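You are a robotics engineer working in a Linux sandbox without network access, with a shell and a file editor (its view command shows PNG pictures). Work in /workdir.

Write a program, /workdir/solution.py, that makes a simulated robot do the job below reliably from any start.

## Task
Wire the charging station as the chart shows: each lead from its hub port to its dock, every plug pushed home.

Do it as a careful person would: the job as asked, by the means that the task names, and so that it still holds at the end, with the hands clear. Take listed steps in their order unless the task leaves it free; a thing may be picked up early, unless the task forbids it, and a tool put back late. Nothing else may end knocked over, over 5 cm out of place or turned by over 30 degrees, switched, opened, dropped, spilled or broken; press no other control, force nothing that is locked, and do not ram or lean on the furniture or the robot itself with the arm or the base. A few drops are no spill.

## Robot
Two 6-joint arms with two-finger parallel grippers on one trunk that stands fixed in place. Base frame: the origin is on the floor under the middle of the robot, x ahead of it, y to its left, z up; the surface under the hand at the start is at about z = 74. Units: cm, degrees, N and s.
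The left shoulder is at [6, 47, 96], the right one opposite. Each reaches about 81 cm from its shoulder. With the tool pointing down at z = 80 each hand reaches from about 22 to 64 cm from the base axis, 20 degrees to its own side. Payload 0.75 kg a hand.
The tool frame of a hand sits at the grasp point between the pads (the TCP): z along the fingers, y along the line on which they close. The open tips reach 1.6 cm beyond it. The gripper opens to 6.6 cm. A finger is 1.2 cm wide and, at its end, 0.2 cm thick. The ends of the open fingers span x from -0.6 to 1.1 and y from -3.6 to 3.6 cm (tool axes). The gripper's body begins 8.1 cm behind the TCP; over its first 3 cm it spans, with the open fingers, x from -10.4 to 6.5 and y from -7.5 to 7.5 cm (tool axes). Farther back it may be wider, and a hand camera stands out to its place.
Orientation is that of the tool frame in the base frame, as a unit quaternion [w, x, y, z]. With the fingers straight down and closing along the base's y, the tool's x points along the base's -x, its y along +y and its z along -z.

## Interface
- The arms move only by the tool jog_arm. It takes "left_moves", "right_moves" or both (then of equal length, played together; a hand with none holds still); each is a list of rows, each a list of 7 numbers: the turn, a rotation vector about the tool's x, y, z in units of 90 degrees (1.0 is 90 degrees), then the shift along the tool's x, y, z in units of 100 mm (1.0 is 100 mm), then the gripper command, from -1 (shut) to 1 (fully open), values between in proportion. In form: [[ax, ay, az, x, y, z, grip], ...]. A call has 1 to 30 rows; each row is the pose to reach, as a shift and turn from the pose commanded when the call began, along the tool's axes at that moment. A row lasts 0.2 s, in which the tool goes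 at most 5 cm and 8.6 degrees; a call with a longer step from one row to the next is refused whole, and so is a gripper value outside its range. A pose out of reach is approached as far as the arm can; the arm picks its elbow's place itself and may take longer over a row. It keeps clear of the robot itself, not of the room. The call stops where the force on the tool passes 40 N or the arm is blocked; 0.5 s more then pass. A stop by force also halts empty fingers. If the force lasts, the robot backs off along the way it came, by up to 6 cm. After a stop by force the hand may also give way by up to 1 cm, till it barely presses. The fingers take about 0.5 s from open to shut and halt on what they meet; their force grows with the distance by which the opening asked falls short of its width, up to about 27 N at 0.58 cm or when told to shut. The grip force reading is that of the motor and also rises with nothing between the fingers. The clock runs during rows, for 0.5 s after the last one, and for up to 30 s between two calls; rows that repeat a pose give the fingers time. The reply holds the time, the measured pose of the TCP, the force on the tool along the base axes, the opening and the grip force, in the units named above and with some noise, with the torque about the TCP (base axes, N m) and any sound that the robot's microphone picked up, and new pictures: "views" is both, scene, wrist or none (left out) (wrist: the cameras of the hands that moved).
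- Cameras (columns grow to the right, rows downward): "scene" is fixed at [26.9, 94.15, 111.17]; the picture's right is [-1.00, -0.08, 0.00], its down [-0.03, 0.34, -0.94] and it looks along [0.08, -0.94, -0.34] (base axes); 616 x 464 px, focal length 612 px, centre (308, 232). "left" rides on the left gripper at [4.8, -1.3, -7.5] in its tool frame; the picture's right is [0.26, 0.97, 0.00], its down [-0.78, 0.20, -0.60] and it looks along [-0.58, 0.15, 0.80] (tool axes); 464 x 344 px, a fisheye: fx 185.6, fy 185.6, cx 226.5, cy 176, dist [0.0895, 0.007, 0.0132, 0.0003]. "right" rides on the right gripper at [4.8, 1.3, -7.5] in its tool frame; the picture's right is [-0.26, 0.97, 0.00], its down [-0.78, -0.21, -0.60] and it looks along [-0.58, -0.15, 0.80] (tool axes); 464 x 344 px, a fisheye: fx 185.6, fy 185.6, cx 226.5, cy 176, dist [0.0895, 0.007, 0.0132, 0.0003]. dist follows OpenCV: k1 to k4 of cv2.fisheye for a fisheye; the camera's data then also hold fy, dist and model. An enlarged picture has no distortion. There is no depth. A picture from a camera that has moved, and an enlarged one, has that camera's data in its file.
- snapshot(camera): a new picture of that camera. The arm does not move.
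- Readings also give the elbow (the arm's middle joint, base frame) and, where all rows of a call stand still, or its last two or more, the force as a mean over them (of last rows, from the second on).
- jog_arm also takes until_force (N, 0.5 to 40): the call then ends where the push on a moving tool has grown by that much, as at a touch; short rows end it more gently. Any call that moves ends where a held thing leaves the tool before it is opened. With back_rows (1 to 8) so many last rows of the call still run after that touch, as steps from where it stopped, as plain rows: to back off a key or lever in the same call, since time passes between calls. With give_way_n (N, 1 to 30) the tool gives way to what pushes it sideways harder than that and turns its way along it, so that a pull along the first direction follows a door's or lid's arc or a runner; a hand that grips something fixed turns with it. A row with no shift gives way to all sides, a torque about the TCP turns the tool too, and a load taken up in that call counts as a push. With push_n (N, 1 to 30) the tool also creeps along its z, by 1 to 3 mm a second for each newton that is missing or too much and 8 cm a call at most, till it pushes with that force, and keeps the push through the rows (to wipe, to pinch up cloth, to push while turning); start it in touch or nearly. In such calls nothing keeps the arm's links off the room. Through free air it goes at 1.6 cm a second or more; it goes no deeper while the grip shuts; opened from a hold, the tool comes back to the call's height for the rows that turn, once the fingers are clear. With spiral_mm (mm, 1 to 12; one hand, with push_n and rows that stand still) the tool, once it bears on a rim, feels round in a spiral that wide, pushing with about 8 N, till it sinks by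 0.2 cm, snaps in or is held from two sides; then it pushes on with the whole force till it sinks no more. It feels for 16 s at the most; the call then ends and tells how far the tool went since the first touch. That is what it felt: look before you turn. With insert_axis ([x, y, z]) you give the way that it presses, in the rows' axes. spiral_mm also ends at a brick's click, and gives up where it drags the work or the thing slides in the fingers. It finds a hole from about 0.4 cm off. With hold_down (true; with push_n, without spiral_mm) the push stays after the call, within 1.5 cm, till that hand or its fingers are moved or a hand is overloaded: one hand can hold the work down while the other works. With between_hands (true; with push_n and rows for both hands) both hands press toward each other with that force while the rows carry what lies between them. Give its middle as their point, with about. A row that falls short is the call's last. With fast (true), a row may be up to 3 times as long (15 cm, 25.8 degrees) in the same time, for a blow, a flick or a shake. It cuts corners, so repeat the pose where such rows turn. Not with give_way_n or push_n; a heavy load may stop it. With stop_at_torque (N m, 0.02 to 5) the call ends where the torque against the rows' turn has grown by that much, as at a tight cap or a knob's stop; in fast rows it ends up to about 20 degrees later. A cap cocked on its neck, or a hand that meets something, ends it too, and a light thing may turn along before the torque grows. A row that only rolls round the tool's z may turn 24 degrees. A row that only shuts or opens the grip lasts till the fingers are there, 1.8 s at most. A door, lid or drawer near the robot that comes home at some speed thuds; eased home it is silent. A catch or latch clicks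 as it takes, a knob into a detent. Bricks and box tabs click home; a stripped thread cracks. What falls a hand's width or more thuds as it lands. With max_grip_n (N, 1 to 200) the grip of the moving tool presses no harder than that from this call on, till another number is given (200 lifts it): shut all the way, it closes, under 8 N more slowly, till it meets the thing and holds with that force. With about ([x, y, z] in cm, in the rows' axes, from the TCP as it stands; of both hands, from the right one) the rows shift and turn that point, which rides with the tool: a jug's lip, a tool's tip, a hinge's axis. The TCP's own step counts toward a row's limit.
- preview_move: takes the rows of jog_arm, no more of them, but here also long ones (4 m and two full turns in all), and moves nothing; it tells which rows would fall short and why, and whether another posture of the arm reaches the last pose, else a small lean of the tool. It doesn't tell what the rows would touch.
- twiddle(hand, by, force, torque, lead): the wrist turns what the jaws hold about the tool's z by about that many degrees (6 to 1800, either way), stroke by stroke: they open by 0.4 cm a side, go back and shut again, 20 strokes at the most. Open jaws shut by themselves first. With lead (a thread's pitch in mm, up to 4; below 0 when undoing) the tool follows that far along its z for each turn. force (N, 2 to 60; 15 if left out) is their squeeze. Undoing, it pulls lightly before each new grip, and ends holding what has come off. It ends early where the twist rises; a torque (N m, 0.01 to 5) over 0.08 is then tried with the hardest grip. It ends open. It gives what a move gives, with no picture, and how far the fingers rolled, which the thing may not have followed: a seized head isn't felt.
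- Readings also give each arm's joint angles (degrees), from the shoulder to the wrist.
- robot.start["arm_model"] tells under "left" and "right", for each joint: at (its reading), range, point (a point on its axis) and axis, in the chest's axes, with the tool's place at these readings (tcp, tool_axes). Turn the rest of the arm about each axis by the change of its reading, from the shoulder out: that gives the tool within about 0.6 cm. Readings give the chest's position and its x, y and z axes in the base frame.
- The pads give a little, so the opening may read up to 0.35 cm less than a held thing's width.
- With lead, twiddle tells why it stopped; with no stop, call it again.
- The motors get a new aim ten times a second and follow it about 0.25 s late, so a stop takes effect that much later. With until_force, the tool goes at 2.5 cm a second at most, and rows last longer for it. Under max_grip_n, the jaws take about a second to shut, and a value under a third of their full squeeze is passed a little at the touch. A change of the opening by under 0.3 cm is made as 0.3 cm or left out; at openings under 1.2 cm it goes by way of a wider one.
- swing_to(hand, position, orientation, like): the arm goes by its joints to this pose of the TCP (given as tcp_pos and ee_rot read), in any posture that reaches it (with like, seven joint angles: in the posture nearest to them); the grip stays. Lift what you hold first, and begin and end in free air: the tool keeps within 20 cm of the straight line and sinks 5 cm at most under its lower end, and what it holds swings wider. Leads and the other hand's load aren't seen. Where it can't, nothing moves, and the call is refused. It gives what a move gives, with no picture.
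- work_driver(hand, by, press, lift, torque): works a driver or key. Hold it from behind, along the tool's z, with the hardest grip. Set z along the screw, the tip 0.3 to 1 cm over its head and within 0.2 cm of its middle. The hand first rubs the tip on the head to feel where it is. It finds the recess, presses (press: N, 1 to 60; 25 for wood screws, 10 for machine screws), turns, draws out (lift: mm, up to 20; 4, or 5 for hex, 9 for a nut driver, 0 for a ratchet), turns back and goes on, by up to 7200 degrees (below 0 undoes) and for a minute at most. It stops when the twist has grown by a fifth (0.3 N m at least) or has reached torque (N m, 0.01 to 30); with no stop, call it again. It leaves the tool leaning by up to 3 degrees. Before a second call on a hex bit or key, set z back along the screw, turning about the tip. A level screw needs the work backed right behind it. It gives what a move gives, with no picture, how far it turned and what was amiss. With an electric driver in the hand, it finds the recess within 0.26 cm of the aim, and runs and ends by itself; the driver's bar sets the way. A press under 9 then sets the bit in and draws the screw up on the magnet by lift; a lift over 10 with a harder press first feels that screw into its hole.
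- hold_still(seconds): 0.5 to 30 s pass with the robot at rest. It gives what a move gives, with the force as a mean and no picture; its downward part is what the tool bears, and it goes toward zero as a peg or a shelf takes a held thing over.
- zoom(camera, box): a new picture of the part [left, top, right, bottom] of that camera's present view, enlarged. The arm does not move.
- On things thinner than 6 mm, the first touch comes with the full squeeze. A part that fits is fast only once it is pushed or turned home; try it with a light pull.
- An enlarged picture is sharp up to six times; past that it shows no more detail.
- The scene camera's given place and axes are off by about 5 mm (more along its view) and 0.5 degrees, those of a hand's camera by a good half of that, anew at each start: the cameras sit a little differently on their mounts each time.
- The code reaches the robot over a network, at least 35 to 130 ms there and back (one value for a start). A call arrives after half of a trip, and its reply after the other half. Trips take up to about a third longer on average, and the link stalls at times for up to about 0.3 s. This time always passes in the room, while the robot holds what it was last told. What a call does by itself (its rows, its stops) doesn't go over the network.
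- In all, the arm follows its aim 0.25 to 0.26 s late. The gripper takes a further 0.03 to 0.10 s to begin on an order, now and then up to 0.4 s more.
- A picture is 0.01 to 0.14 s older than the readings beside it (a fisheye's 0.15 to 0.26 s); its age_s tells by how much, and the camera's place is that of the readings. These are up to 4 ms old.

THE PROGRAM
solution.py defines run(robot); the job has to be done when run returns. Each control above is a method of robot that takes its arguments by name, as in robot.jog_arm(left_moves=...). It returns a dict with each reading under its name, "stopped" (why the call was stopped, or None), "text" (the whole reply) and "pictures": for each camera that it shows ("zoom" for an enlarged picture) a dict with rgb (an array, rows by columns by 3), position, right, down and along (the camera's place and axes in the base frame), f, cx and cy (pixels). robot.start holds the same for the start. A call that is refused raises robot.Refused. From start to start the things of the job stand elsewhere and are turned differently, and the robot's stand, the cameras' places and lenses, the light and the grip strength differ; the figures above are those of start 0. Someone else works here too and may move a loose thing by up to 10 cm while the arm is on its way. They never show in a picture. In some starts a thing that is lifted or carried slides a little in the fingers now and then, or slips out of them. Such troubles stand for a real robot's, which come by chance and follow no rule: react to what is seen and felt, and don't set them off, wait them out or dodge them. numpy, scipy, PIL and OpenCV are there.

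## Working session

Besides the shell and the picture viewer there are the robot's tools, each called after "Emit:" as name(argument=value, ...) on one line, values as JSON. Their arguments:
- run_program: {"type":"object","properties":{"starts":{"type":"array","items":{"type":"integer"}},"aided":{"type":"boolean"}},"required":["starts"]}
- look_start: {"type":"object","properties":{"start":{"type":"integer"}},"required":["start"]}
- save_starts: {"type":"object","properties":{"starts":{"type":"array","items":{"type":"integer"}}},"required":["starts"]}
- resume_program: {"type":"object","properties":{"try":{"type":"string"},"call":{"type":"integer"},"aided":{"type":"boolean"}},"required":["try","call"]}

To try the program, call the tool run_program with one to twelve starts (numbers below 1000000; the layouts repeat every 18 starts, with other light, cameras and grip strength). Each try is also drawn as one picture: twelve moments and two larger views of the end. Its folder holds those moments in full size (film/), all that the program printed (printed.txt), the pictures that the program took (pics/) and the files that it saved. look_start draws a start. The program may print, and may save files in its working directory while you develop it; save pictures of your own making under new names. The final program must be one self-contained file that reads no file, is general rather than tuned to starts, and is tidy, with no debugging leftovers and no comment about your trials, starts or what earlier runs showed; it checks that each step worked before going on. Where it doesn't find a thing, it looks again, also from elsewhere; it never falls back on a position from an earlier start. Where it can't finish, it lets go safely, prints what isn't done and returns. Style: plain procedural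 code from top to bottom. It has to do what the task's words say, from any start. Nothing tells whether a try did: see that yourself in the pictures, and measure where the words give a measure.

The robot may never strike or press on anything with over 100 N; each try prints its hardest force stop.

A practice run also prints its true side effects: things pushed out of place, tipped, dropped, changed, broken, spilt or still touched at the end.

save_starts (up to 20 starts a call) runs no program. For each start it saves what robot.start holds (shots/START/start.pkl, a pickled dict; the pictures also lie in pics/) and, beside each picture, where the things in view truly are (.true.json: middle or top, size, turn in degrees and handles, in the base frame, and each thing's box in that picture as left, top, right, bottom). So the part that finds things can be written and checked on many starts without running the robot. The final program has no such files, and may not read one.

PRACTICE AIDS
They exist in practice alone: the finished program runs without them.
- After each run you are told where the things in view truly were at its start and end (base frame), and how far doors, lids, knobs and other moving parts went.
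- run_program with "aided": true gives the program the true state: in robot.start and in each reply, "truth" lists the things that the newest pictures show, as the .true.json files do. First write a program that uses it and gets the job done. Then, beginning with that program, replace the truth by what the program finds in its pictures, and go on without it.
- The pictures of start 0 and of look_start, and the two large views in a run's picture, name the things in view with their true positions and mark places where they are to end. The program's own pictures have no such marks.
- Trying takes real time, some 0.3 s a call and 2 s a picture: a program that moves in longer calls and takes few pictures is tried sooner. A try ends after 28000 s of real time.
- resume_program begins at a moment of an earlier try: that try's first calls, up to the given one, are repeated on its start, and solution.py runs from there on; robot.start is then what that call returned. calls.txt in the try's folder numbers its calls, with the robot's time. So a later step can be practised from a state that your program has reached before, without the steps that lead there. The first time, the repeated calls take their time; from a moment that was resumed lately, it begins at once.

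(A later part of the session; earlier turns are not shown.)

```bash
cd /workdir && sed -n 381,740p src/p5.py; cat src/debug.py; cat build.py; cat ed.py; cat dig.sh
```

```text
        if all(fit.share < 0.6 for fit in fits):
            axes = R @ tool_axes(pitch_of(grip) + tilt).T
            fits.append(fit_plug(pic, job.colour, job.kind, hand.pos + R @ (grip[0] * [1, 0, 1]) + slide * axes[:, 0], axes,
                                 np.array([0.7, 5, 0.7, 0.4, 0.04, 0.25]), pic.finger[-hand.sign]))
    plug = max(fits, key=lambda fit: fit.length)
    grip = R.T @ (plug.p - hand.pos), R.T @ plug.R
    note('   held', grip[0].round(2), Rotation.from_matrix(tool_axes(0) @ grip[1]).as_euler('ZYX', degrees=True).round(1), round(plug.length, 1), round(plug.share, 2), hand.gap, hand.squeeze, len(fits))  #D
    return grip if plug.length > 2.5 else None


def pick(hand, plug, pitch):
    """Take a plug off the table. Gives the plug as last seen, its grip, and whether that is fit for plugging in."""
    plug, hold = take_hold(hand, plug, pitch)
    grip = grip_in(plug, hold)
    go(hand, hand.pos + 5 * UP - [hand.pos[0] > plug.job.p[0] - 8, 0, 0], true_axes(hand), step=2, rest=2)
    check_hold(hand)
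    if hand.gap < BODY[plug.job.kind][1] - 0.28:
        note('   unsound', hand.gap, hand.squeeze)  #D
        return plug, grip, False
    pic = close_view(hand, hand.pos + true_axes(hand) @ (grip[0] - 1.6 * grip[1][:, 0]), 100)
    measured = measure_grip(hand, plug.job, grip, pic)
    show(pic, 'held')  #D
    return plug, measured or grip, measured is not None and -8 < pitch_of(measured) < 52


def carry_round(hand, job, grip):
    """Bring a plug toward its lead's other end by way of the table's front. That draws its cable
    out from under any lead that it has slid beneath, instead of hooking it round that lead."""
    p, R = hand.pos + true_axes(hand) @ grip[0], true_axes(hand) @ grip[1]
    for share, turned in ((0.2, 0.1), (0.7, 0.6)):
        axes = blend((p, R), (p, job.axes), turned)[1]
        y = p[1] + share * (job.mate.p[1] - p[1])
        poses = [tool_for(np.array([min(p[0], job.p[0] - back), y, TABLE + 5]), axes, grip) for back in (20, 18, 16, 14)]
        within_reach = [(at, tool) for at, tool in poses if leeway(hand, at, tool @ hand.lean.T) > 2]
        if within_reach:
            go(hand, *within_reach[0], step=2.5)


def put_down(hand, job, grip, places):
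    """Lay the held plug at the best place in reach. One that is held by its flat sides is tipped over as it is let go."""
    choice = best_place(hand, job, grip, places, 2) or best_place(hand, job, grip, places, 0)
    if choice is None:
        raise Setback('there is no place in reach to lay the plug')
    place, axes, height = choice[1], job.axes, 0.0
    job.laid_at.append(place)
    if BODY['cable'][1] + 0.12 < hand.gap < BODY[job.kind][1] - 0.28:
        ways = [job.axes @ turn('x', roll) for roll in (40, -40)[::1 if job.tries % 2 else -1]]
        axes, height = max(ways, key=lambda R: min(room_at(hand, place, R, grip), 3)), 0.7
    if job.mate.home and abs(hand.pos[1] - job.mate.p[1]) > 20 > abs(place[1] - job.mate.p[1]):
        carry_round(hand, job, grip)
    go(hand, *tool_for(place + 5 * UP, job.axes, grip), step=3)
    go(hand, *tool_for(place + 2 * UP, axes, grip), step=1.5)
    lower(hand, *tool_for(place + height * UP, axes, grip))
    note('   put', place.round(1), (hand.pos - tool_for(place, axes, grip)[0]).round(2), hand.force)  #D
    let_go(hand)


def let_go(hand):
    relax(hand)
    set_fingers(hand, min(hand.gap + 1.3, FULL_GAP))
    go(hand, hand.pos + [-1, 0, 6], true_axes(hand), step=1.5)


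# ---------------------------------------------------------------- plugging in

def sight_port(hand, job, grip, radius):
    """Measure the port and the held plug in one picture. Gives the grip, and the line of sight to the port
    if that was seen."""
    check_hold(hand)
    port = job.port[hand.side]
    held = hand.pos + true_axes(hand) @ (grip[0] - 3 * grip[1][:, 0])
    eye = hand.pos + true_axes(hand) @ hand.camera_at
    pic = close_view(hand, eye + unit(port + UP - eye) + unit(held - eye), 140)
    grip = measure_grip(hand, job, grip, pic)
    spot, clear = find_port(pic, port, job.axes, job.kind, radius)
    p, R, score = fit_edges(pic, job.edges, spot if clear > 4 else port, job.axes, (8, 5, 3, 2), [0.6] * 3 + [0.5] * 3, 0.05)
    fit_edges(pic, job.edges, p, R, (2,), doubt=[.001] * 6); show(pic, 'port', port=port, grip=grip, axes=job.axes)  #D
    note('   port', (p - port).round(2), rotvec(R @ job.axes.T).round(1), round(score, 2), round(clear, 1), (spot - p).round(2))  #D
    if grip is None:
        raise Setback('the plug sits askew in the fingers')
    if score < 0.55:
        return grip, None
    job.port[hand.side] = straighten(hand, p, R, job.axes)
    return grip, unit(p - pic.at)


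def depth_in(hand, job, grip):
    """How far the held plug's tip is beyond the face of its box."""
    return job.axes[:, 0] @ (hand.pos + true_axes(hand) @ grip[0] - job.port[hand.side]) + TIP[job.kind] - FACE


def in_line(hand, job, grip):
    """The tool's pose in which the held plug keeps its tip where it is, but points straight at its box."""
    tip = hand.pos + true_axes(hand) @ (grip[0] + TIP[job.kind] * grip[1][:, 0])
    return tool_for(tip - TIP[job.kind] * job.axes[:, 0], job.axes, grip)


def drive_home(hand, job, grip, line=None):
    """Push along the port with rising force until the plug snaps in, or proves to stand on the face.
    Once its tip is in, the hand keeps to that line. What the waist cannot give is made up for by
    pushing outward from the shoulder; that may cock the plug, so each such push is followed by a straight one."""
    way, depths = job.axes[:, 0], []
    reach = job.port[hand.side] - hand.shoulder
    hand.heard.discard('snap')
    for force in (3, 6, 9, 12, 15, 18, 20, 22, 24, 26, 19, 29, 19, 32, 19):
        p, R = line or in_line(hand, job, grip)
        outward = np.sign(reach[1]) * max(force * abs(reach[1]) - 97 * STIFFNESS[0] * WAIST_GIVE, 0) / reach[0]
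        press(hand, p + way * (way @ (hand.pos - p) + 0.1), R, job.axes @ [force, outward, 0])
        depths.append(depth_in(hand, job, grip))
        note('      f', force, round(depths[-1], 2), standoff(hand, job, grip)[1:].round(2), hand.force, hand.gap)  #D
        if line is None and depths[-1] > 0.15:
            line = in_line(hand, job, grip)
        on_face = force >= 15 and depths[-1] < min(depths[-3] + 0.04, 0.28 if force >= 20 else 0.12)
        astray = line is not None and np.linalg.norm(np.cross(way, hand.pos - line[0])) > 0.5
        if 'snap' in hand.heard or on_face or astray or depths[-1] > TIP[job.kind] + 0.6:
            break
    return depths[-1]


def plug_in(hand, job, grip):
    """Line the held plug up with its port and push it in; after a miss, look again and aim anew.
    Tells whether it snapped home."""
    def tool_at(gap, y=0.0, z=0.0):
        return tool_for(job.port[hand.side] + job.axes @ [FACE - TIP[job.kind] - gap, y, z], job.axes, grip)

    aside, bias = -hand.sign, np.zeros(3)
    hand.lean = job.lean[hand.side]
    go(hand, *tool_at(5.5, 0.8 * aside, 3.0), step=3)
    for y, z in ((0.7, 0.5), (1.8, 0.8), (-0.4, 0.5), (2.8, 1.5), (0.7, 2.0)):
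        go(hand, *tool_at(3.4, y * aside, z), step=1.5, rest=2)
        grip, sight = sight_port(hand, job, grip, 1.8)
        if sight is not None:
            break
    else:
        raise Setback('the port could not be made out')
    for nudge in np.array([(0, 0), (0, 0), (0, 1), (0, -1), (1, 0), (-1, 0), (0, 2), (0, -2)]) * 0.13:
        go(hand, *tool_at(2.0, 0.4 * aside, 0.05), step=1, rest=2)
        grip, nearer_sight = sight_port(hand, job, grip, 0.6)
        sight = sight if nearer_sight is None else nearer_sight
        y, z = bias[1:] + nudge
        job.user = hand
        for gap in (1.2, 0.7, 0.4, 0.18, 0.0):
            go(hand, *tool_at(gap - bias[0], y, z), step=1)
            note('      at', gap, round(depth_in(hand, job, grip), 2), standoff(hand, job, grip)[1:].round(2))  #D
        depth = drive_home(hand, job, grip)
        note('   RESULT', job.colour, job.kind, hand.side, 'snap' if 'snap' in hand.heard else 'stuck' if depth > 0.28 else 'miss', round(depth, 2))  #D
        if 'snap' in hand.heard or depth > 0.28:
            return 'snap' in hand.heard
        bias = job.axes.T @ sight / (job.axes[:, 0] @ sight) * np.clip(depth, -0.3, 0.3)
        relax(hand)
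        go(hand, *tool_at(1.0, y, z), step=0.7)
        go(hand, *tool_at(3.0, 0.7 * aside, 0.4), step=1.5)
    raise Setback('the plug did not find its port')


def inspect(hands, job):
    """Look at a port from above. Gives the plug in it, if there is one, with how far it stands out."""
    hand = job.user
    make_way(hands, hand)
    rise(hand, TABLE + 8)
    hand.lean, hand.opening = job.lean[hand.side], FULL_GAP
    port = job.port[hand.side]
    pic = look_down_on(hand, port - [2.5, 0, 0], [1, 0, 6.5], 170)
    return seated_plug(pic, job, port)


def seated_plug(pic, job, port):
    plug = identify(pic, [job], port - [1.4, 0, 0], 2.5)
    show(pic, 'inspect', port=port, axes=job.axes)  #D
    if plug is None or abs(plug.p[1] - port[1]) > 1.5 or abs(plug.p[2] - port[2]) > 0.55 or angle_between(plug.R, job.axes) > 15:
        return None
    p, R, score = max((fit_edges(pic, job.edges, plug.p + [out, 0, 0], job.axes, (8, 5, 3, 2), (1.5, 1.5, 1.5, 0.3, 0.05, 0.03), 0.05)
                       for out in (-0.1, 0.25, 0.6)), key=lambda fit: fit[2])
    fit_edges(pic, job.edges, p, R, (2,), doubt=[.001] * 6)  #D
    sight, off = R.T @ unit(plug.p - pic.at), R.T @ (plug.p - p)
    plug.out = FACE - (off[0] - sight[0] * off[2] / sight[2])
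    note('   inspect', job.colour, job.kind, (p - port).round(2), round(score, 2), off.round(2), 'out', round(plug.out, 2)); show(pic, 'inspect', port=port, axes=job.axes)  #D
    return plug if score > 0.4 and plug.out < TIP[job.kind] + 0.2 else None


def push_again(hand, plug):
    """Take a plug that stands out of its port, set it straight and push it home."""
    job = plug.job
    pitch, _ = best_pitch(lambda pitch: room_at(hand, plug.p, job.axes, grip_for(job.kind, pitch)))
    hand.opening = BODY[job.kind][1] + 2.2
    seen, pic = look_closely(hand, plug, pitch)
    hold = hold_on_body(pic, seen, pitch, backs=(1.7, 2.0))
    if not close_on(hand, hold):
        raise Setback('the plug did not come between the fingers by itself')
    grip = grip_in(seen, hold)
    line, sag = in_line(hand, job, grip), hand.sag
    go(hand, *line, step=0.3)
    hand.sag = sag
    drive_home(hand, job, grip, line)
    note('   AGAIN', job.colour, job.kind, hand.heard)  #D
    job.home = 'snap' in hand.heard or plug.out < 0.15
    let_go(hand)


# ---------------------------------------------------------------- the job

def survey(hands):
    for hand in hands:
        for spot in ([30, 33 * hand.sign, TABLE + 24], [34, 42 * hand.sign, TABLE + 20]):
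            go(hand, spot, tool_axes(-8), rest=2)
            if calibrate_camera(hand):
                break
    hub = find_hub(hands)
    for hand in hands:
        hand.perch = np.array([hub.p[0] - 13, hub.p[1] + 29 * hand.sign, TABLE + 31])
    for hand in hands:
        if hand.side not in hub.at and abs(hub.p[1] - hand.shoulder[1]) < 55:
            study(hands, hand, hub, ['wide'])
    docks = find_docks(hands, hub)
    for hand in hands:
        leans = [rotvec(box.lean[hand.side]) for box in [hub] + docks if hand.side in box.lean]
        hand.usual_lean = from_rotvec(np.mean(leans or [np.zeros(3)], 0))
        note('leans', hand.side, np.round(leans, 1).tolist())  #D
    jobs = plan_jobs(hands, hub, docks, read_chart(hands, hub, docks))
    look_over(hands, jobs)
    return in_order(jobs)


def in_order(jobs):
    """Put the plugs in an order in which the leads do not get hooked round each other. First come the
    leads that lie near their ports and will not cross: all their dock ends, which draws them apart, then
    their hub ends. The other leads are then laid over them one by one."""
    def way(lead):
        spots = [spot.p[1] for spot in lead[0].spots[:2]]
        return abs(np.mean(spots) - (lead[0].p[1] + lead[1].p[1]) / 2) if spots else 25

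    first, later = [], []
    for lead in sorted(leads_of(jobs), key=way):
        crossing = any(in_loop(other, job.p, 0) for other, _ in first for job in lead)
        (later if crossing else first).append(lead)
    for number, lead in [(0, lead) for lead in first] + list(enumerate(later, 1)):
        lead[0].turn = lead[1].turn = number
    first.sort(key=lambda lead: lead[1].p[1])
    return [dock for _, dock in first] + [hub for hub, _ in first] + [job for lead in later for job in lead]


def in_the_way(jobs, job, checked):
    """Loose plugs of later leads over which the job's lead would be laid, the farthest from the hub first."""
    spots = [(other, spot) for other in jobs if other.turn > job.turn and not other.home and other.tries < MOST_TRIES
             for spot in other.spots[:1] if spot.score > 0.6 and in_loop(job, spot.middle, 4.5)
             and all(colour != other.colour or np.linalg.norm(spot.p - p) > 2.5 for colour, p in checked)]
    middle = np.mean([other.p[1] for other in jobs])
    return sorted(spots, key=lambda item: -abs(item[1].p[1] - middle))


def work_on(hands, jobs, views, job, checked):
    """One step toward getting the job's plug home: clear its way, bring it nearer, or plug it in."""
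    if job.user:
        plug = inspect(hands, job)
        if plug is None:
            job.user = None
        else:
            push_again(job.user, plug)
        return

    for other, spot in in_the_way(jobs, job, checked):
        found = examine(hands, [end for end in (other, other.mate) if not end.home], spot, partial(route_aside, hands, jobs, views))
        if found and in_loop(job, middle_of(found[0]), 5.5):
            plug, route = found
            note('aside', plug.job.colour, plug.shape, route.hand.side, route.pitch, plug.p.round(1), round(heading_of(plug.R)))  #D
            plug, grip, _ = pick(route.hand, plug, route.pitch)
            put_down(route.hand, plug.job, grip, aside_places(jobs, views, plug.job, plug))
            return
        checked.append((other.colour, spot.p))

    plug, route = find_plug(hands, jobs, job, partial(route_to_port, hands, jobs, views))
    note('route', route.hand.side, route.pitch, plug.shape, plug.p.round(1), round(heading_of(plug.R)), route.direct)  #D
    plug, grip, sound = pick(route.hand, plug, route.pitch)
    if sound and route.direct and room_at_port(route.hand, job, grip) > -0.5:
        job.home = plug_in(route.hand, job, grip)
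        let_go(route.hand)
    else:
        put_down(route.hand, job, grip, relay_places(jobs, views, job, plug))


def recover(hands):
    """After a setback: lower whatever is held to the table, let go and lift the hands clear."""
    for hand in hands:
        for attempt in range(3):
            try:
                if hand.opening == 0:
                    at_row = hand.pos[0] > hand.perch[0] + 8.5
                    if hand.squeeze > 8 and hand.pos[2] > TABLE + 2.5 and not at_row and attempt == 0:
                        go(hand, np.r_[hand.pos[:2], TABLE + 2.2], true_axes(hand), step=1)
                    let_go(hand)
                park(hand)
                break
            except (Setback, hand.robot.Refused) as trouble:
                print('While clearing the', hand.side, 'hand:', trouble)


def look_over(hands, jobs):
    make_way(hands, None)
    views = [wide_view(hand) for hand in hands]
    note_plugs(jobs, views)
    return views


def connect_all(hands, jobs):
    checked = []
    while True:
        if any('pop' in hand.heard for hand in hands):
            check_all(hands, jobs)
        job = next((job for job in jobs if not job.home and job.tries < MOST_TRIES), None)
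        if job is None:
            return
        try:
            views = look_over(hands, jobs)
            note('JOB', job.name, job.tries, clock())  #D
            work_on(hands, jobs, views, job, checked)
        except (Setback, hands[0].robot.Refused) as trouble:
            print(f'{job.name}: {trouble}')
            note('SETBACK', trouble)  #D
            recover(hands)
        job.tries += 1


def check_all(hands, jobs):
    """Look at every plug that went home; one that has come out again is open once more."""
    for hand in hands:
        hand.heard.clear()
    for job in sorted((job for job in jobs if job.home), key=lambda job: job.p[1]):
        try:
            plug = inspect(hands, job)
            job.home = plug is not None and plug.out < 0.3
        except (Setback, hands[0].robot.Refused) as trouble:
            print(f'{job.name}: {trouble}')
            recover(hands)


def run(robot):
    hands = [new_hand(robot, side) for side in ('left', 'right')]
    jobs = None
    for _ in range(3):
        try:
            jobs = jobs or survey(hands)
        except (Setback, robot.Refused) as trouble:
            print('Survey:', trouble)
            recover(hands)
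    if jobs is None:
        print('Not done: no lead is connected, as the station could not be made out.')
        save_log()  #D
        return

    for _ in range(3):
        connect_all(hands, jobs)
        check_all(hands, jobs)
        if all(job.home or job.tries >= MOST_TRIES for job in jobs):
            break
    recover(hands)
    missing = [job.name for job in jobs if not job.home]
    print('Not done: ' + '; '.join(missing) if missing else 'All plugs are home.')
    note('END', missing, clock()); save_log()  #D
import pickle as _pickle
_LOG = dict(pics=[], n=0)
DRAW = False
_TXT = open('notes.txt', 'w') if __name__ != 'dev' else None
np.set_printoptions(suppress=True, linewidth=200, legacy='1.25')
def note(*a): print(*a, file=_TXT, flush=True)
def trace(hand, reply):
    _LOG['t'] = reply['t']
    extra = [s[:140] for s in reply['text'].split('chest axes')[-1].split('\n')[1:] if s.strip() and 'so far' not in s]
    if extra: note('   >>', reply['t'], extra)
def keep(hand, shot, pic):
    pic.n = _LOG['n']; _LOG['n'] += 1
    pic.state = dict(side=hand.side, pos=hand.pos, read=hand.read, gap=hand.gap, lean=hand.lean.copy(), mount=hand.mount.copy())
    _LOG['pics'].append(pic.state)
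def draw_edges(pic, edges, p, R, pixels, found):
    im = pic.raw[..., ::-1].astype(np.uint8).copy()
    for e in edges:
        a, b = project(pic, p + e[:6].reshape(2, 3) @ R.T).clip(-3000, 3000)
        cv2.line(im, tuple((a * 16).round().astype(int)), tuple((b * 16).round().astype(int)), (0, 255, 0), 1, cv2.LINE_AA, 4)
    for m, g in zip(pixels, found): cv2.circle(im, tuple(m.clip(-3000, 3000).round().astype(int)), 2, (255, 0, 0) if g > .3 else (0, 0, 255), -1)
    pic.drawn = im
def draw_points(pic, pixels, misfit):
    im = getattr(pic, 'drawn', pic.raw[..., ::-1].astype(np.uint8)).copy()
    for q, e in zip(pixels, misfit): cv2.circle(im, tuple(int(round(a)) for a in q), 1, (0, 0, 0) if e > 50 else (255, 255, 0) if abs(e) < 0.02 else (255, 0, 255), -1)
    pic.drawn = im
def mark(pic, p, r=3):
    pic.drawn = getattr(pic, 'drawn', pic.raw[..., ::-1].astype(np.uint8)).copy()
    cv2.circle(pic.drawn, tuple(int(v) for v in project(pic, p).clip(-999, 999)), r, (255, 0, 0), 1)
def redraw(pic, colour, fit):
    fit_plug(pic, colour, fit.shape, fit.p, fit.R, np.full(6, 1e-4), pic.finger[1] | pic.finger[-1])
import time as _time
_T0 = _time.time()
def clock():
    save_log()
    if _LOG['t'] > LIMIT: raise SystemExit
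    return f"t={_LOG['t']} real={_time.time() - _T0:.0f} cpu={_time.process_time():.0f}"
LIMIT = 1500
def standoff(hand, job, grip): return job.axes.T @ (hand.pos + true_axes(hand) @ grip[0] - job.port[hand.side])
def show(pic, tag, **more):
    pic.state.update(more)
    if _TXT is None: return
    note('   [pic', pic.n, tag + ']') if tag in ('plug', 'near', 'port', 'inspect') else None
    cv2.imwrite(f'd{pic.n:03d}_{tag}.jpg', getattr(pic, 'drawn', pic.raw[..., ::-1].astype(np.uint8)))
def save_log(**more):
    _LOG.update(more); _pickle.dump(_LOG, open('log.pkl', 'wb'))
# python3 build.py [final] : src/p*.py -> solution.py (with debug hooks unless final); dev.py always has the hooks
import sys, glob
text = ''.join(open(f).read() for f in sorted(glob.glob('/workdir/src/p?.py')))
dev = text + '\n' + open('/workdir/src/debug.py').read()
open('/workdir/dev.py', 'w').write(dev)
if 'final' in sys.argv:
    dev = ''.join(l for l in text.splitlines(True) if not l.rstrip().endswith('#D'))
for extra in sys.argv[1:]:
    if extra.endswith('.py'): dev += open(extra).read()
open('/workdir/solution.py', 'w').write(dev)
def sub(f,a,b,n=1):
    f='/workdir/src/'+f+'.py' if '/' not in f else f
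    s=open(f).read(); assert s.count(a)>=1,(f,a); assert n!=1 or s.count(a)==1,('many',f,a); open(f,'w').write(s.replace(a,b))
def between(f,a,b,new):
    f='/workdir/src/'+f+'.py'; s=open(f).read(); i=s.index(a); j=s.index(b,i+1) if b else len(s); open(f,'w').write(s[:i]+new+s[j:])
#!/bin/bash
# dig.sh RUN_startN : short digest
grep -v '^      \|^spots\|pic \|   fits\|   held\|   port\|   grip\|   down\|^study\|^mount\|^leans\|^chart\|^row\|heard: snap\|>> .*stopped' runs/$1/notes.txt | sed 's/ real=.*//; s/the \([a-z]*\) lead in its dock/\1-dock/; s/the \([a-z]*\) lead in hub port ./\1-hub/; s/; the commanded pose.*//; s/^\(   put [^]]*\]\).*/\1/; s/^   inspect \([a-z]* [a-z]*\).* out/   insp \1/; s/RESULT [a-z]* [a-z]* [a-z]*/R/' | tr -s ' ' | tr '\n' '|' | sed 's/|JOB /\n/g'; echo
```

```bash
cd /workdir && for s in 15 13 8 4; do echo == $s; grep -B3 '^   grip' runs/033_start$s/notes.txt | grep 'low 0 \|grip' | cut -c1-170 | paste - - | tr -s ' ' | head -30; done
```

```text
== 15
 low 0 [0.09 0.09 0.07] [-0.7 -1.1 0.6]	 grip barrel 1.7 1.6 -0.03 down [0.1 0.17 0.03] [-1.7 -1. 2.2] gap -0.07 13.9 88.7
 low 0 [0.05 0.01 0.08] [-4.2 -3.2 3.8]	 grip wide 1.7 1.6 -0.03 down [0.1 0.22 0.06] [-2.6 -1.6 3.4] gap -0.05 6.7 119.2
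 low 0 [0.08 0.12 0.16] [-2.7 -0.1 5. ]	 grip slim 1.7 1.6 -0.03 down [-0.13 -0.39 0.09] [-6.4 -8. 14.5] gap 0.43 5.1 155.0
 low 0 [0.01 0.18 0.11] [-1.9 -2.1 2.9]	 grip cable 5 1.6 -0.03 down [-0.03 0.21 0.07] [-2.4 -2.4 5.7] gap -0.16 8.7 168.7
 low 0 [ 0.1 -0.01 0.11] [-3.4 -1.7 3.9]	 grip slim 1.7 1.6 -0.03 down [ 0.1 -0.31 0.07] [-7. -8.2 14.6] gap 0.43 6.0 204.3
 low 0 [0.03 0.1 0.1 ] [-2.1 -1.6 5.9]	 grip cable 5 1.6 -0.03 down [-0.09 -0.39 0.06] [-6.6 -7.9 17.5] gap 0.55 5.9 221.2
 low 0 [0.05 0.07 0.14] [-0.8 -0.8 8. ]	 grip slim 1.7 1.6 -0.03 down [-0.03 -0.39 0.09] [-6. -6.3 17. ] gap 0.58 6.7 246.1
 low 0 [0.03 0.06 0.08] [-2.1 -0.4 8.3]	 grip cable 5 1.6 -0.03 down [-0.13 -0.51 0.06] [-6.6 -8.2 18.3] gap 0.32 7.7 263.2
 low 0 [-0.04 -0.06 0.11] [-3.2 -0.4 8.3]	 grip cable 5 1.6 -0.03 down [-0.19 -0.52 0.05] [-7.4 -8. 19.4] gap 0.59 4.4 289.2
 low 0 [-0.08 -0.14 0.1 ] [-3. -3.3 7.3]	 grip cable 5 1.6 -0.03 down [-0.11 -0.26 0.06] [-7.6 -9.1 15.2] gap 1.34 4.8 315.2
 low 0 [0.07 0.08 0.14] [-3.1 -3.9 5.9]	 grip slim 1.7 1.6 -0.03 down [-0. -0.22 0.11] [-7. -7.8 14.1] gap 0.48 5.1 339.4
 low 0 [-0.01 0.02 0.08] [-1.2 -1. 0.9]	 grip cable 5 1.6 -0.03 down [-0.17 -0.4 0.04] [-7.8 -8.7 18. ] gap 0.11 8.5 357.2
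 low 0 [0.03 0.11 0.11] [-2.5 -0.3 8.6]	 grip slim 1.7 1.6 -0.03 down [-0.1 -0.37 0.07] [-7. -6.2 14.4] gap 0.47 7.4 390.4
 low 0 [-0.01 -0.01 0.06] [-1.8 -0.4 4.4]	 grip cable 5 1.6 -0.03 down [-0.17 -0.42 -0. ] [-7. -7.7 14.7] gap 0.59 7.3 407.5
 low 0 [-0.01 0.06 0.13] [-3.1 -2.8 11.5]	 grip slim 1.7 1.6 -0.03 down [-0.18 -0.36 0.09] [-7.2 -6.1 19.9] gap 0.68 6.1 432.0
 low 0 [-0.13 -0.14 0.04] [-3.9 -3. 5.7]	 grip cable 5 1.6 -0.03 down [-0.14 -0.36 0.02] [-8. -7.6 16.1] gap 0.76 5.2 448.8
 low 0 [-0.04 -0.01 0.14] [-6.9 1.4 11. ]	 grip barrel 1.7 1.6 -0.03 down [-0.23 -0.71 0.1 ] [-7.9 -2.3 11.8] gap -0.06 11.3 469.0
 low 0 [-0.1 0.01 0.01] [ 0.1 -0.3 1. ]	 grip cable 5 1.6 -0.03 down [-0.03 -0.06 -0.03] [-0.4 -0.6 3.6] gap -0.18 9.5 504.5
 low 0 [-0.02 0.06 0.18] [-3.6 4. 14. ]	 grip slim 1.7 1.6 -0.03 down [0.01 0.03 0.19] [ 2.2 -1.5 0.6] gap -0.04 5.2 537.0
 low 0 [0.1 0.01 0.12] [-0.8 -1.2 3.7]	 grip wide 1.7 1.6 -0.03 down [0.24 0.11 0.16] [-1.7 -0.4 3.6] gap -0.04 5.3 576.6
 low 0 [0.08 0.03 0.27] [-3.2 3.9 15.8]	 grip wide 1.7 1.6 -0.03 down [0.12 0.01 0.29] [ 0.9 -1.8 0.6] gap -0.04 6.6 615.8
 low 0 [-0.04 0.01 0.04] [-2.6 -0.8 3.7]	 grip wide 1.7 1.6 -0.03 down [0.03 0.35 0.05] [-4.2 1.1 7.3] gap -0.05 8.1 658.9
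 low 0 [-0. 0.15 -0.03] [-3.2 7.8 5.1]	 grip wide 1.7 1.05 -0.01 down [ 0.06 0.03 -0.03] [-2.9 5.5 4.1] gap -0.07 7.9 693.0
 low 0 [-0.03 -0.02 0.19] [-1.9 -0.9 7.4]	 grip barrel 1.7 1.6 -0.03 down [-0.04 -0.02 0.24] [ 0. 0.1 -0.9] gap -0.06 13.3 743.0
 low 0 [0.12 0.01 0.04] [-1.5 3.7 2.4]	 grip barrel 1.7 1.6 -0.03 down [ 0.12 -0.24 0.08] [-1.8 1.2 2.9] gap -0.07 13.7 778.3
 low 0 [-0.15 0.02 -0.04] [0.2 0.3 0.8]	 grip wide 2.3 1.05 0.1 down [-0.07 0.09 -0.08] [1.1 0.1 0.3] gap -0.05 9.0 818.2
 low 0 [-0.09 -0.04 -0.08] [ 0.4 -1. 0.7]	 grip wide 1.7 1.6 -0.03 down [-0.12 0.03 -0.2 ] [-0.5 0.5 2.2] gap -0.05 8.3 869.6
 low 0 [-0.07 -0.01 0.07] [-2. 1.3 2.2]	 grip barrel 1.7 1.6 -0.03 down [-0.03 -0.06 0.05] [-1.8 1.2 3.5] gap -0.07 14.3 900.1
 low 0 [0.03 0.18 0.21] [-0.4 3.9 9.9]	 grip barrel 1.7 1.6 -0.03 down [-0.02 0.24 0.32] [ 0.1 -1.9 -0.3] gap -0.06 11.9 939.1
== 13
 low 0 [ 0.01 -0.07 0.11] [-1.7 -1.4 8. ]	 grip wide 1.7 1.6 -0.03 down [-0.37 0.54 0.09] [-3. 0.8 5.9] gap -0.05 8.8 78.8
 low 0 [-0.05 -0.01 0.08] [-1.7 0.9 4.3]	 grip slim 1.7 1.6 -0.03 down [-0.03 -0.07 0.08] [-2.6 -3.1 7.5] gap -0.05 7.9 114.0
 low 0 [-0.01 -0.01 0.04] [-0.5 0. 2.2]	 grip barrel 1.7 1.6 -0.03 down [-0.05 0.24 0.01] [-4. 3.5 10. ] gap -0.05 11.0 154.1
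 low 0 [0.02 0.01 0.04] [-2.1 1. 4.2]	 grip wide 1.7 1.6 -0.03 down [0.05 0.34 0.03] [-3.7 3.5 8.3] gap -0.03 5.4 185.5
 low 0 [-0. -0.02 0.04] [-1.2 0.9 8.7]	 grip slim 1.7 1.6 -0.03 down [-0.04 0.49 0.03] [-5.1 5.1 19.6] gap 0.54 6.4 220.7
 low 0 [-0.14 0.02 0.03] [-1.9 1. 2.9]	 grip cable 5 1.6 -0.03 down [-0.12 0.31 0.02] [-6.3 5.2 13.8] gap 0.5 6.0 239.6
 low 0 [-0.08 0.02 0.05] [-2.3 1.7 7.5]	 grip slim 1.7 1.6 -0.03 down [-0.13 0.51 0.03] [-4.8 5.8 19.4] gap 0.57 6.2 265.3
 low 0 [-0.21 0.18 0.04] [-5.4 4.1 12.8]	 grip cable 5 1.6 -0.03 down [-0.21 0.31 0.01] [-7.4 6.6 20.6] gap 1.4 6.1 284.1
 low 0 [0.03 0.03 0.03] [-2.9 1.9 5.5]	 grip slim 1.7 1.6 -0.03 down [-0.01 0.38 -0.02] [-6.3 8. 15.9] gap 0.74 5.7 309.3
 low 0 [-0.05 0.06 0.02] [-2.7 1.3 10.4]	 grip cable 5 1.6 -0.03 down [-0.13 0.42 0.01] [-7. 5.8 20.9] gap 0.82 8.1 328.1
 low 0 [-0.13 -0.03 0.04] [-4.1 1.3 5.4]	 grip slim 1.7 1.6 -0.03 down [0.05 0.13 0.02] [-1.6 1.2 1.7] gap -0.03 5.6 350.0
 low 0 [ 0.06 -0.07 0.47] [-1.7 5.1 7.7]	 grip cable 9 1.6 -0.03 down [-0.12 -0.05 0.47] [ 0.8 -0.7 0. ] gap -0.17 8.3 396.1
 low 0 [-0.02 -0.06 0.05] [0. 1.4 6.4]	 grip wide 1.7 1.6 -0.03 down [-0.15 0.13 0.04] [-4. 3. 13.9] gap 0.96 4.7 434.6
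 low 0 [ 0.04 -0.05 0.45] [-2.2 1.5 14.8]	 grip cable 5 1.6 -0.03 down [ 0.03 -0.08 0.45] [ 0.2 -0.2 0.3] gap -0.17 9.5 450.0
 low 0 [-0.04 0.02 0.03] [-2.4 3.9 3.1]	 grip wide 1.7 1.6 -0.03 down [ 0.16 -0. 0.07] [-1.8 3.7 0.6] gap -0.06 8.9 484.1
 low 0 [-0.01 0.14 0.14] [-4.9 6.2 7.9]	 grip wide 1.7 1.6 -0.03 down [-0.21 -0.34 0.11] [-2.3 1.2 4. ] gap -0.04 5.8 526.2
 low 0 [ 0.08 -0.03 0.06] [ 0.1 -1.1 0.8]	 grip wide 1.7 1.6 -0.03 down [-0.45 0.57 0. ] [-5.7 1.6 17.5] gap -0.01 5.1 566.3
 low 0 [ 0.06 -0.11 0.03] [0.5 0.8 1.8]	 grip barrel 1.7 1.6 -0.03 down [-0.24 0.06 0. ] [-2.9 -1.4 13.9] gap 0.57 4.7 615.7
 low 0 [-0.03 0.01 0.04] [-6.1 0.7 9.6]	 grip cable 5 1.6 -0.03 down [-0.24 0.18 0.01] [-10.4 1.4 20.6] gap 1.09 6.6 633.0
 low 0 [ 0.05 -0.03 0.03] [ 0.1 -0.7 0.3]	 grip barrel 1.7 1.6 -0.03 down [ 0.03 -0.01 0.02] [ 0.4 -0.8 3.1] gap -0.03 5.7 654.8
 low 0 [-0.06 -0.13 -0.04] [-1.8 -6. 5.1]	 grip barrel 2.3 1.05 0.03 down [-0.07 -0.01 -0.05] [-2.7 -5.5 3.7] gap -0.06 12.7 691.5
 low 0 [0.08 0.03 0.14] [-5.6 -2.4 6.4]	 grip wide 1.7 1.6 -0.03 down [0.14 0.39 0.1 ] [-3.8 0.5 6.8] gap -0.05 7.5 733.3
 low 0 [ 0.06 -0.07 0.09] [-1.8 2.6 1.8]	 grip wide 1.1 1.05 -0.02 down [ 0.09 -0.09 0.08] [-3.1 5.5 1.6] gap -0.06 9.0 764.7
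 low 0 [ 0.06 0.1 -0.02] [ 0.5 -0.4 1.1]	 grip wide 1.7 0.5 0.43 down [-0.03 0.03 -0.07] [0.3 1.1 1.9] gap -0.04 8.2 810.5
 low 0 [-0.08 0.2 0.16] [ 0.2 -2.1 8.9]	 grip barrel 2.3 1.05 0.01 down [-0.28 0.07 0.16] [-0.8 -1.6 3. ] gap -0.03 6.8 860.2
 low 0 [-0.06 0. 0.04] [0.9 0.9 1.2]	 grip cable 11 1.25 -0.02 down [-0.09 -0.04 -0.06] [ 0. -0.2 0.4] gap -0.2 14.0 951.7
 low 0 [0.18 0.03 0.26] [-0.7 -3.3 5.4]	 grip slim 1.7 1.6 -0.03 down [0.03 0.21 0.16] [-0.8 -2.2 4.6] gap 0.23 4.4 987.7
 low 0 [0.11 0.2 0.19] [-0.2 0.6 0.8]	 grip cable 10 1.25 -0.02 down [0.04 0.2 0.01] [0.1 1.3 0.1] gap -0.21 15.0 1006.1
 low 0 [0.05 0.03 0.07] [0.2 1. 1.4]	 grip cable 10 1.25 -0.02 down [-0.02 0.03 -0.05] [-0.1 0.4 0.5] gap -0.19 10.5 1054.4
 low 0 [-0.09 -0.04 -0.12] [-0.3 -4.1 2.3]	 grip cable 9 1.25 -0.02 down [ 0.02 0.09 -0.12] [-0.8 -1.7 1.9] gap -0.21 12.7 1093.8
== 8
 low 0 [-0.02 0.09 0.04] [-0.1 0.2 4.5]	 grip wide 1.7 1.6 -0.03 down [-0.25 -0.42 -0. ] [-5.8 -4.7 12.3] gap 0.28 5.0 93.8
 low 0 [-0.09 -0.02 0.05] [-0.8 -1.1 5.5]	 grip cable 5 1.6 -0.03 down [-0.2 -0.3 0.01] [-6. -5. 12.7] gap 0.92 5.0 111.3
 low 0 [-0.13 0.01 0.04] [-3.2 -1.6 4.4]	 grip wide 1.7 1.6 -0.03 down [-0.12 -0.19 0.03] [-4.9 -3.9 7.9] gap -0.05 6.6 134.7
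 low 0 [0.11 0.11 0.07] [-0.2 0.4 0.7]	 grip slim 1.7 1.6 -0.03 down [ 0.33 -0.37 0.01] [-3.1 -4.4 8.4] gap -0.05 5.5 167.5
 low 0 [-0.1 0.02 0.13] [-4.4 1.6 8.8]	 grip wide 1.7 1.6 -0.03 down [-0.41 -0.67 0.1 ] [-8.2 -1.1 10.9] gap -0.05 7.9 206.1
 low 0 [-0.07 -0.1 0.1 ] [-6.3 1.4 5.2]	 grip slim 1.7 1.6 -0.03 down [0.08 0.06 0.1 ] [-7.4 3.8 10.2] gap -0.05 6.1 237.0
 low 0 [0.09 0.03 0.18] [-0.3 -1.2 4.8]	 grip wide 1.7 1.6 -0.03 down [-0.5 0.47 0.16] [-0.8 0.7 5. ] gap -0.05 8.1 277.9
 low 0 [-0.01 -0.01 0.16] [-3.3 3.1 4.8]	 grip wide 1.7 1.6 -0.03 down [ 0.03 -0.1 0.16] [-3.2 4.2 4.9] gap -0.05 8.3 318.0
 low 0 [0.06 0.04 0.13] [-6.5 -0.6 15.9]	 grip wide 1.7 1.6 -0.03 down [ 0.05 -0.68 0.12] [-3.6 -5.2 10.9] gap -0.02 6.1 358.6
 low 0 [ 0.16 -0.04 0.41] [-0.4 0.6 12.1]	 grip cable 5 1.25 -0.02 down [0.1 0.04 0.49] [-1.2 1.1 4.1] gap -0.14 9.7 419.1
 low 0 [-0.02 0.01 0.01] [-2.5 -4.6 1.8]	 grip barrel 1.7 1.6 -0.03 down [ 0.19 0.15 -0.03] [0.3 0.4 1.7] gap -0.06 12.7 456.4
 low 0 [-0.04 0.02 0.1 ] [-1. -0.4 5.4]	 grip wide 1.7 1.6 -0.03 down [-0.1 -0.61 0.07] [-3.6 -3.3 9.6] gap -0.05 8.4 497.3
 low 0 [-0.02 0.01 0.03] [-3.2 5.4 0.7]	 grip wide 1.7 1.6 -0.03 down [-0.02 -0.02 0.02] [-1.6 2.5 2.8] gap -0.05 7.9 537.2
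 low 0 [-0.01 -0.05 0.05] [-0.9 -0.5 0.9]	 grip barrel 1.7 1.6 -0.03 down [0.14 0.02 0.01] [-1.1 -2.3 1.1] gap -0.06 11.7 580.4
 low 0 [-0.03 -0.01 0.09] [-2.3 5.1 2.5]	 grip barrel 1.7 1.6 -0.03 down [ 0.02 -0.05 0.09] [-0.8 3.1 3.8] gap -0.06 11.2 615.1
== 4
 low 0 [-0. 0.08 -0.07] [-3.7 -0.7 4.4]	 grip barrel 1.7 1.6 -0.03 down [ 0.16 0. -0.07] [-2. -1.2 0.9] gap -0.06 12.2 253.1
 low 0 [-0.01 -0.04 -0.03] [-2.9 -2.5 3.1]	 grip wide 1.7 1.6 -0.03 down [ 0.13 0.06 -0.02] [-0.8 -0.8 1.7] gap -0.06 7.2 282.9
 low 0 [0.03 0.08 0.08] [-0.5 -1.3 1. ]	 grip slim 1.7 1.6 -0.03 down [0.28 0.07 0.1 ] [0.3 0.8 0.6] gap -0.05 8.9 314.0
 low 0 [-0.05 0.04 0.19] [-5.5 1.3 7.8]	 grip wide 1.7 1.6 -0.03 down [0.01 0.18 0.19] [ 2.4 -0.2 -1. ] gap -0.06 7.5 351.3
 low 0 [-0.01 0.06 0.04] [-3.3 1.7 6.1]	 grip slim 1.7 1.6 -0.03 down [0.01 0.15 0.04] [-4.4 4.8 7. ] gap -0.01 5.5 382.2
 low 0 [-0.15 -0.12 -0.03] [-2.4 -3.5 1.9]	 grip wide 1.7 1.6 -0.03 down [ 0.12 -0.13 -0.02] [-1.9 -3.7 2.8] gap -0.06 6.7 422.9
 low 0 [-0.07 0.11 0.17] [-6.9 5.5 11.9]	 grip wide 1.7 1.6 -0.03 down [ 0.01 -0.03 0.24] [ 0.6 -1.3 0.3] gap -0.06 7.9 461.1
 low 0 [-0.05 -0.07 0.04] [-1.1 -0.1 6.4]	 grip wide 1.7 1.6 -0.03 down [-0.01 0.45 0.04] [-0.3 2.7 8.5] gap -0.02 5.9 501.2
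 low 0 [0.08 0. 0.02] [-2.9 3.8 3.5]	 grip wide 1.7 1.6 -0.03 down [ 0.15 -0.05 0. ] [-0.4 1.4 3.7] gap -0.02 7.1 534.2
 low 0 [0.26 0.16 0.29] [-2.1 -0.6 8. ]	 grip barrel 1.7 1.6 -0.03 down [0.3 0.08 0.33] [0.9 1.3 0.6] gap -0.06 11.6 575.3
 low 0 [-0.06 0.16 0.08] [-2.9 8.1 6.5]	 grip barrel 1.7 1.6 -0.03 down [0.08 0.03 0.05] [-1.5 2.2 6.9] gap -0.06 11.1 609.4
 low 0 [ 0.13 -0.04 0.15] [-3.6 0.7 17.9]	 grip wide 1.7 1.6 -0.03 down [ 0.14 -0.07 0.17] [ 0. -0.5 -0.3] gap -0.06 8.1 645.5
 low 0 [ 0. -0.14 0.09] [-1.7 0.3 1.6]	 grip wide 1.7 0.5 0.26 down [ 0.09 -0.02 0. ] [-2.3 2.8 3. ] gap -0.06 6.6 690.7
 low 0 [-0.01 0.04 0.25] [-8.4 3.1 16.1]	 grip cable 5 1.05 0.58 down [ 0.08 -0.01 0.29] [ 0. 0.1 -0.3] gap -0.15 9.8 740.2
 low 0 [ 0.03 0.03 -0.03] [0.5 0.2 0.9]	 grip barrel 1.1 0.5 0.26 down [ 0.03 0.01 -0.06] [-0.7 0.2 5.8] gap -0.06 11.8 775.4
```

```bash
cd /workdir && grep -h -B4 'not in the fingers' runs/03[0-3]_start*/notes.txt | grep -v '      ' | cut -c1-200 | tail -40; grep -h unsound runs/033*/notes.txt | tr '\n' ' '; ./dig.sh 033_start16
```

```text
   grip cable 5 1.6 -0.03 down [ 0.   -0.26 -0.1 ] [ 0.2 -2.  -0.1] gap -0.15 5.5 502.2
SETBACK the plug is not in the fingers
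   unsound 0.22 33.1    unsound 0.22 33.1    unsound 0.3 13.7    unsound 0.29 14.8    unsound 0.19 33.0    unsound 0.29 13.2    unsound 0.29 32.7    unsound 0.27 32.8    unsound 0.24 33.3    unsound 0.2 33.5    unsound 0.27 29.1    unsound 0.32 14.6    unsound 0.23 30.1 JOB orange-dock 0 t=67.7|aside yellow wide right 5 [ 45.3 -26.9 74.3] 36| clearance 5.7 0| hemmed 0.0 0.0| put [ 39.5 -37.1 74.5]
orange-dock 1 t=101.0|route right 25 slim [48.8 -2.4 74.4] -19 True| clearance 5.9 0| hemmed 0.0 0.0| R snap 0.55
green-dock 0 t=140.7|aside red barrel left -5 [37.2 44.7 74.4] 26| clearance 13.2 0| hemmed 0.0 0.0| put [39.5 47.9 74.5]
green-dock 1 t=172.3|aside red wide left 15 [43.9 31.1 74.4] 13| clearance 9.9 0| hemmed 0.0 0.0| put [48.5 55.4 74.5]
green-dock 2 t=204.8|route left 20 slim [43.3 24.5 74.4] 9 True| clearance 11.5 0| hemmed 0.0 0.0| R snap 0.67
orange-hub 0 t=243.4|route right 35 wide [49.8 7.9 74.4] 53 True| clearance 2.8 0| hemmed 0.0 0.0| R snap 0.77
green-hub 0 t=284.0|route left 30 wide [42.2 2.8 74.6] -78 True| clearance 7.8 0| hemmed 0.0 0.0| R snap 0.86
red-hub 0 t=324.6|route left 10 wide [48.5 55.6 74.4] 16 True| clearance 6.8 0| hemmed 0.0 0.0| R snap 0.9
red-dock 0 t=365.0|route left 25 barrel [40.9 37.5 74.3] 57 False| clearance 10.6 0| hemmed 0.0 0.0| put [39.5 -2.1 74.5]
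red-dock 1 t=401.5|route right 30 barrel [40.6 2. 74.5] 14 True| clearance 14.6 0| hemmed 0.0 0.0| R snap 0.9
yellow-hub 0 t=440.6|route right 5 wide [ 39.9 -35.8 74.3] 17 False| clearance 12.4 0| hemmed 0.0 0.0| put [39.5 0.4 74.5]
yellow-hub 1 t=471.9|route left 30 wide [39.4 1.6 74.1] 32 True| clearance 14.5 0| hemmed 0.0 0.0|SETBACK the plug is not in the fingers
yellow-hub 2 t=512.1|route left 30 wide [39.2 1.9 74.1] 36 True| clearance 14.3 1| hemmed 0.0 0.0| R snap 0.81
yellow-dock 0 t=550.0|route right 25 barrel [ 48.7 -31.8 74.4] -50 False| clearance 3.6 0| hemmed 0.64 0.05|SETBACK the lead is too hemmed in to be taken
yellow-dock 1 t=567.0|route right 25 barrel [ 48.7 -31.8 74.4] -50 False| clearance 3.6 1| hemmed 0.57 0.02| put [39.5 5.4 74.5]
yellow-dock 2 t=602.3|route left 30 barrel [39.3 4.9 74.3] 2 True| clearance 16.2 0| hemmed 0.0 0.0| R snap 1.02| insp orange slim 0.11| insp red barrel 0.17| insp orange wide 0.14| insp yellow wide 0.06| insp red wide 0.08| insp green wide 0.02| insp yellow barrel 0.15| insp green slim 0.08|END [] t=670.0|
```

```bash
cd /workdir && grep -B32 'not in the fingers' runs/033_start16/notes.txt | cut -c1-220; grep -n "" runs/033_start16/calls.txt | awk -F'[ \t]+' '1' | grep -E ' (49[89]|50[0-9])\.[0-9]' | cut -c1-250; ls runs/033_start16 | head -20
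```

```text
      low 0.8 [-0.04 -0.15  0.52] [1.4 1.  0.5]
      low 0.4 [-0.17 -0.18  0.31] [-1.7 -3.5  1.3]
      low 0 [0.01 0.19 0.11] [-3.8 -4.2  2.3]
   put [39.5  0.4 74.5] [0.01 0.19 0.11] [-3.8 -4.2  2.3]
spots yellow [([38.0, 1.0], 30, [0.73, 0.58]), ([48.0, -32.0], -42, [0.71, 0.69])]
JOB the yellow lead in hub port 3 1 t=471.9 real=904 cpu=65
   fits 0.92 [('wide', 13.7, 1.0), ('barrel', 4.6, 0.36)] (array([39.37,  1.6 , 74.08]), array([32., -0.,  0.]))
   [pic 86 plug]
route left 30 wide [39.4  1.6 74.1] 32 True
   clearance 14.5 0
   fits 0.9 [('wide', 10.1, 0.99), ('barrel', 4.8, 0.7)] (array([39.55,  1.68, 74.14]), array([32.,  0.,  1.]))
   [pic 87 near]
   hemmed 0.0 0.0
      low 0.8 [ 0.04 -0.18  1.07] [-0.6  1.8  1.7]
      low 0.4 [-0.02  0.07  0.2 ] [-2.4  4.9  2.7]
      low 0 [-0.01  0.05  0.2 ] [-2.7  2.7  5.4]
   grip wide 1.7 1.6 -0.03 down [-0.1   0.2   0.13] [-4.1  5.  13. ] gap 0.12 5.4 488.6
   fits 0.91 [('wide', 9.3, 0.92), ('barrel', 3.5, 0.37)] (array([39.51,  2.02, 73.81]), array([33., -1.,  0.]))
   [pic 88 near]
      cable 5 [35.5 -0.7 73.7] 36 1.0 0.0 -0.03 2.1 30 6.2 17.2
      cable 6 [34.7 -1.3 73.7] 36 1.0 0.0 -0.03 2.1 25 7.6 17.5
      cable 7 [34.  -1.9 73.7] 42 1.0 0.0 -0.03 2.1 20 6.3 17.4
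      cable 8 [33.3 -2.6 73.7] 45 1.0 0.0 -0.03 2.1 15 6.7 17.5
      cable 9 [32.6 -3.4 73.7] 48 1.0 0.0 -0.03 2.1 10 7.3 17.6
      cable 10 [32.  -4.2 73.7] 51 1.0 0.0 -0.03 2.1 5 8.2 17.7
      cable 11 [31.4 -4.9 73.7] 51 1.0 0.0 -0.03 2.1 5 6.7 18.4
      cable 12 [30.8 -5.8 73.7] 54 0.2 0.0 -0.03 2.1 0 7.9 18.5
   [pic 88 near]
      low 0.8 [ 0.13 -0.16  0.89] [0.1 0.1 0.9]
      low 0.4 [-0.15  0.25  0.14] [-1.   3.6  0.5]
      low 0 [-0.1  -0.14  0.07] [-2.5  5.   1. ]
   grip cable 5 1.6 -0.03 down [ 0.   -0.26 -0.1 ] [ 0.2 -2.  -0.1] gap -0.15 5.5 502.2
SETBACK the plug is not in the fingers
468:468 498.3 s jog_arm
469:469 499.3 s jog_arm
470:470 500.1 s jog_arm
471:471 502.2 s jog_arm
472:472 503.4 s jog_arm
473:473 504.3 s jog_arm
474:474 505.5 s jog_arm
475:475 505.6 s preview_move
476:476 507.1 s jog_arm
477:477 507.9 s jog_arm
478:478 508.0 s preview_move
calls.txt
d002_hub.jpg
d003_study.jpg
d004_study.jpg
d005_walk.jpg
d006_study.jpg
d007_walk.jpg
d008_study.jpg
d009_walk.jpg
d010_walk.jpg
d011_study.jpg
d012_walk.jpg
d013_study.jpg
d014_chart.jpg
d015_leads.jpg
d016_leads.jpg
d017_leads.jpg
d018_leads.jpg
d019_plug.jpg
d020_near.jpg
```

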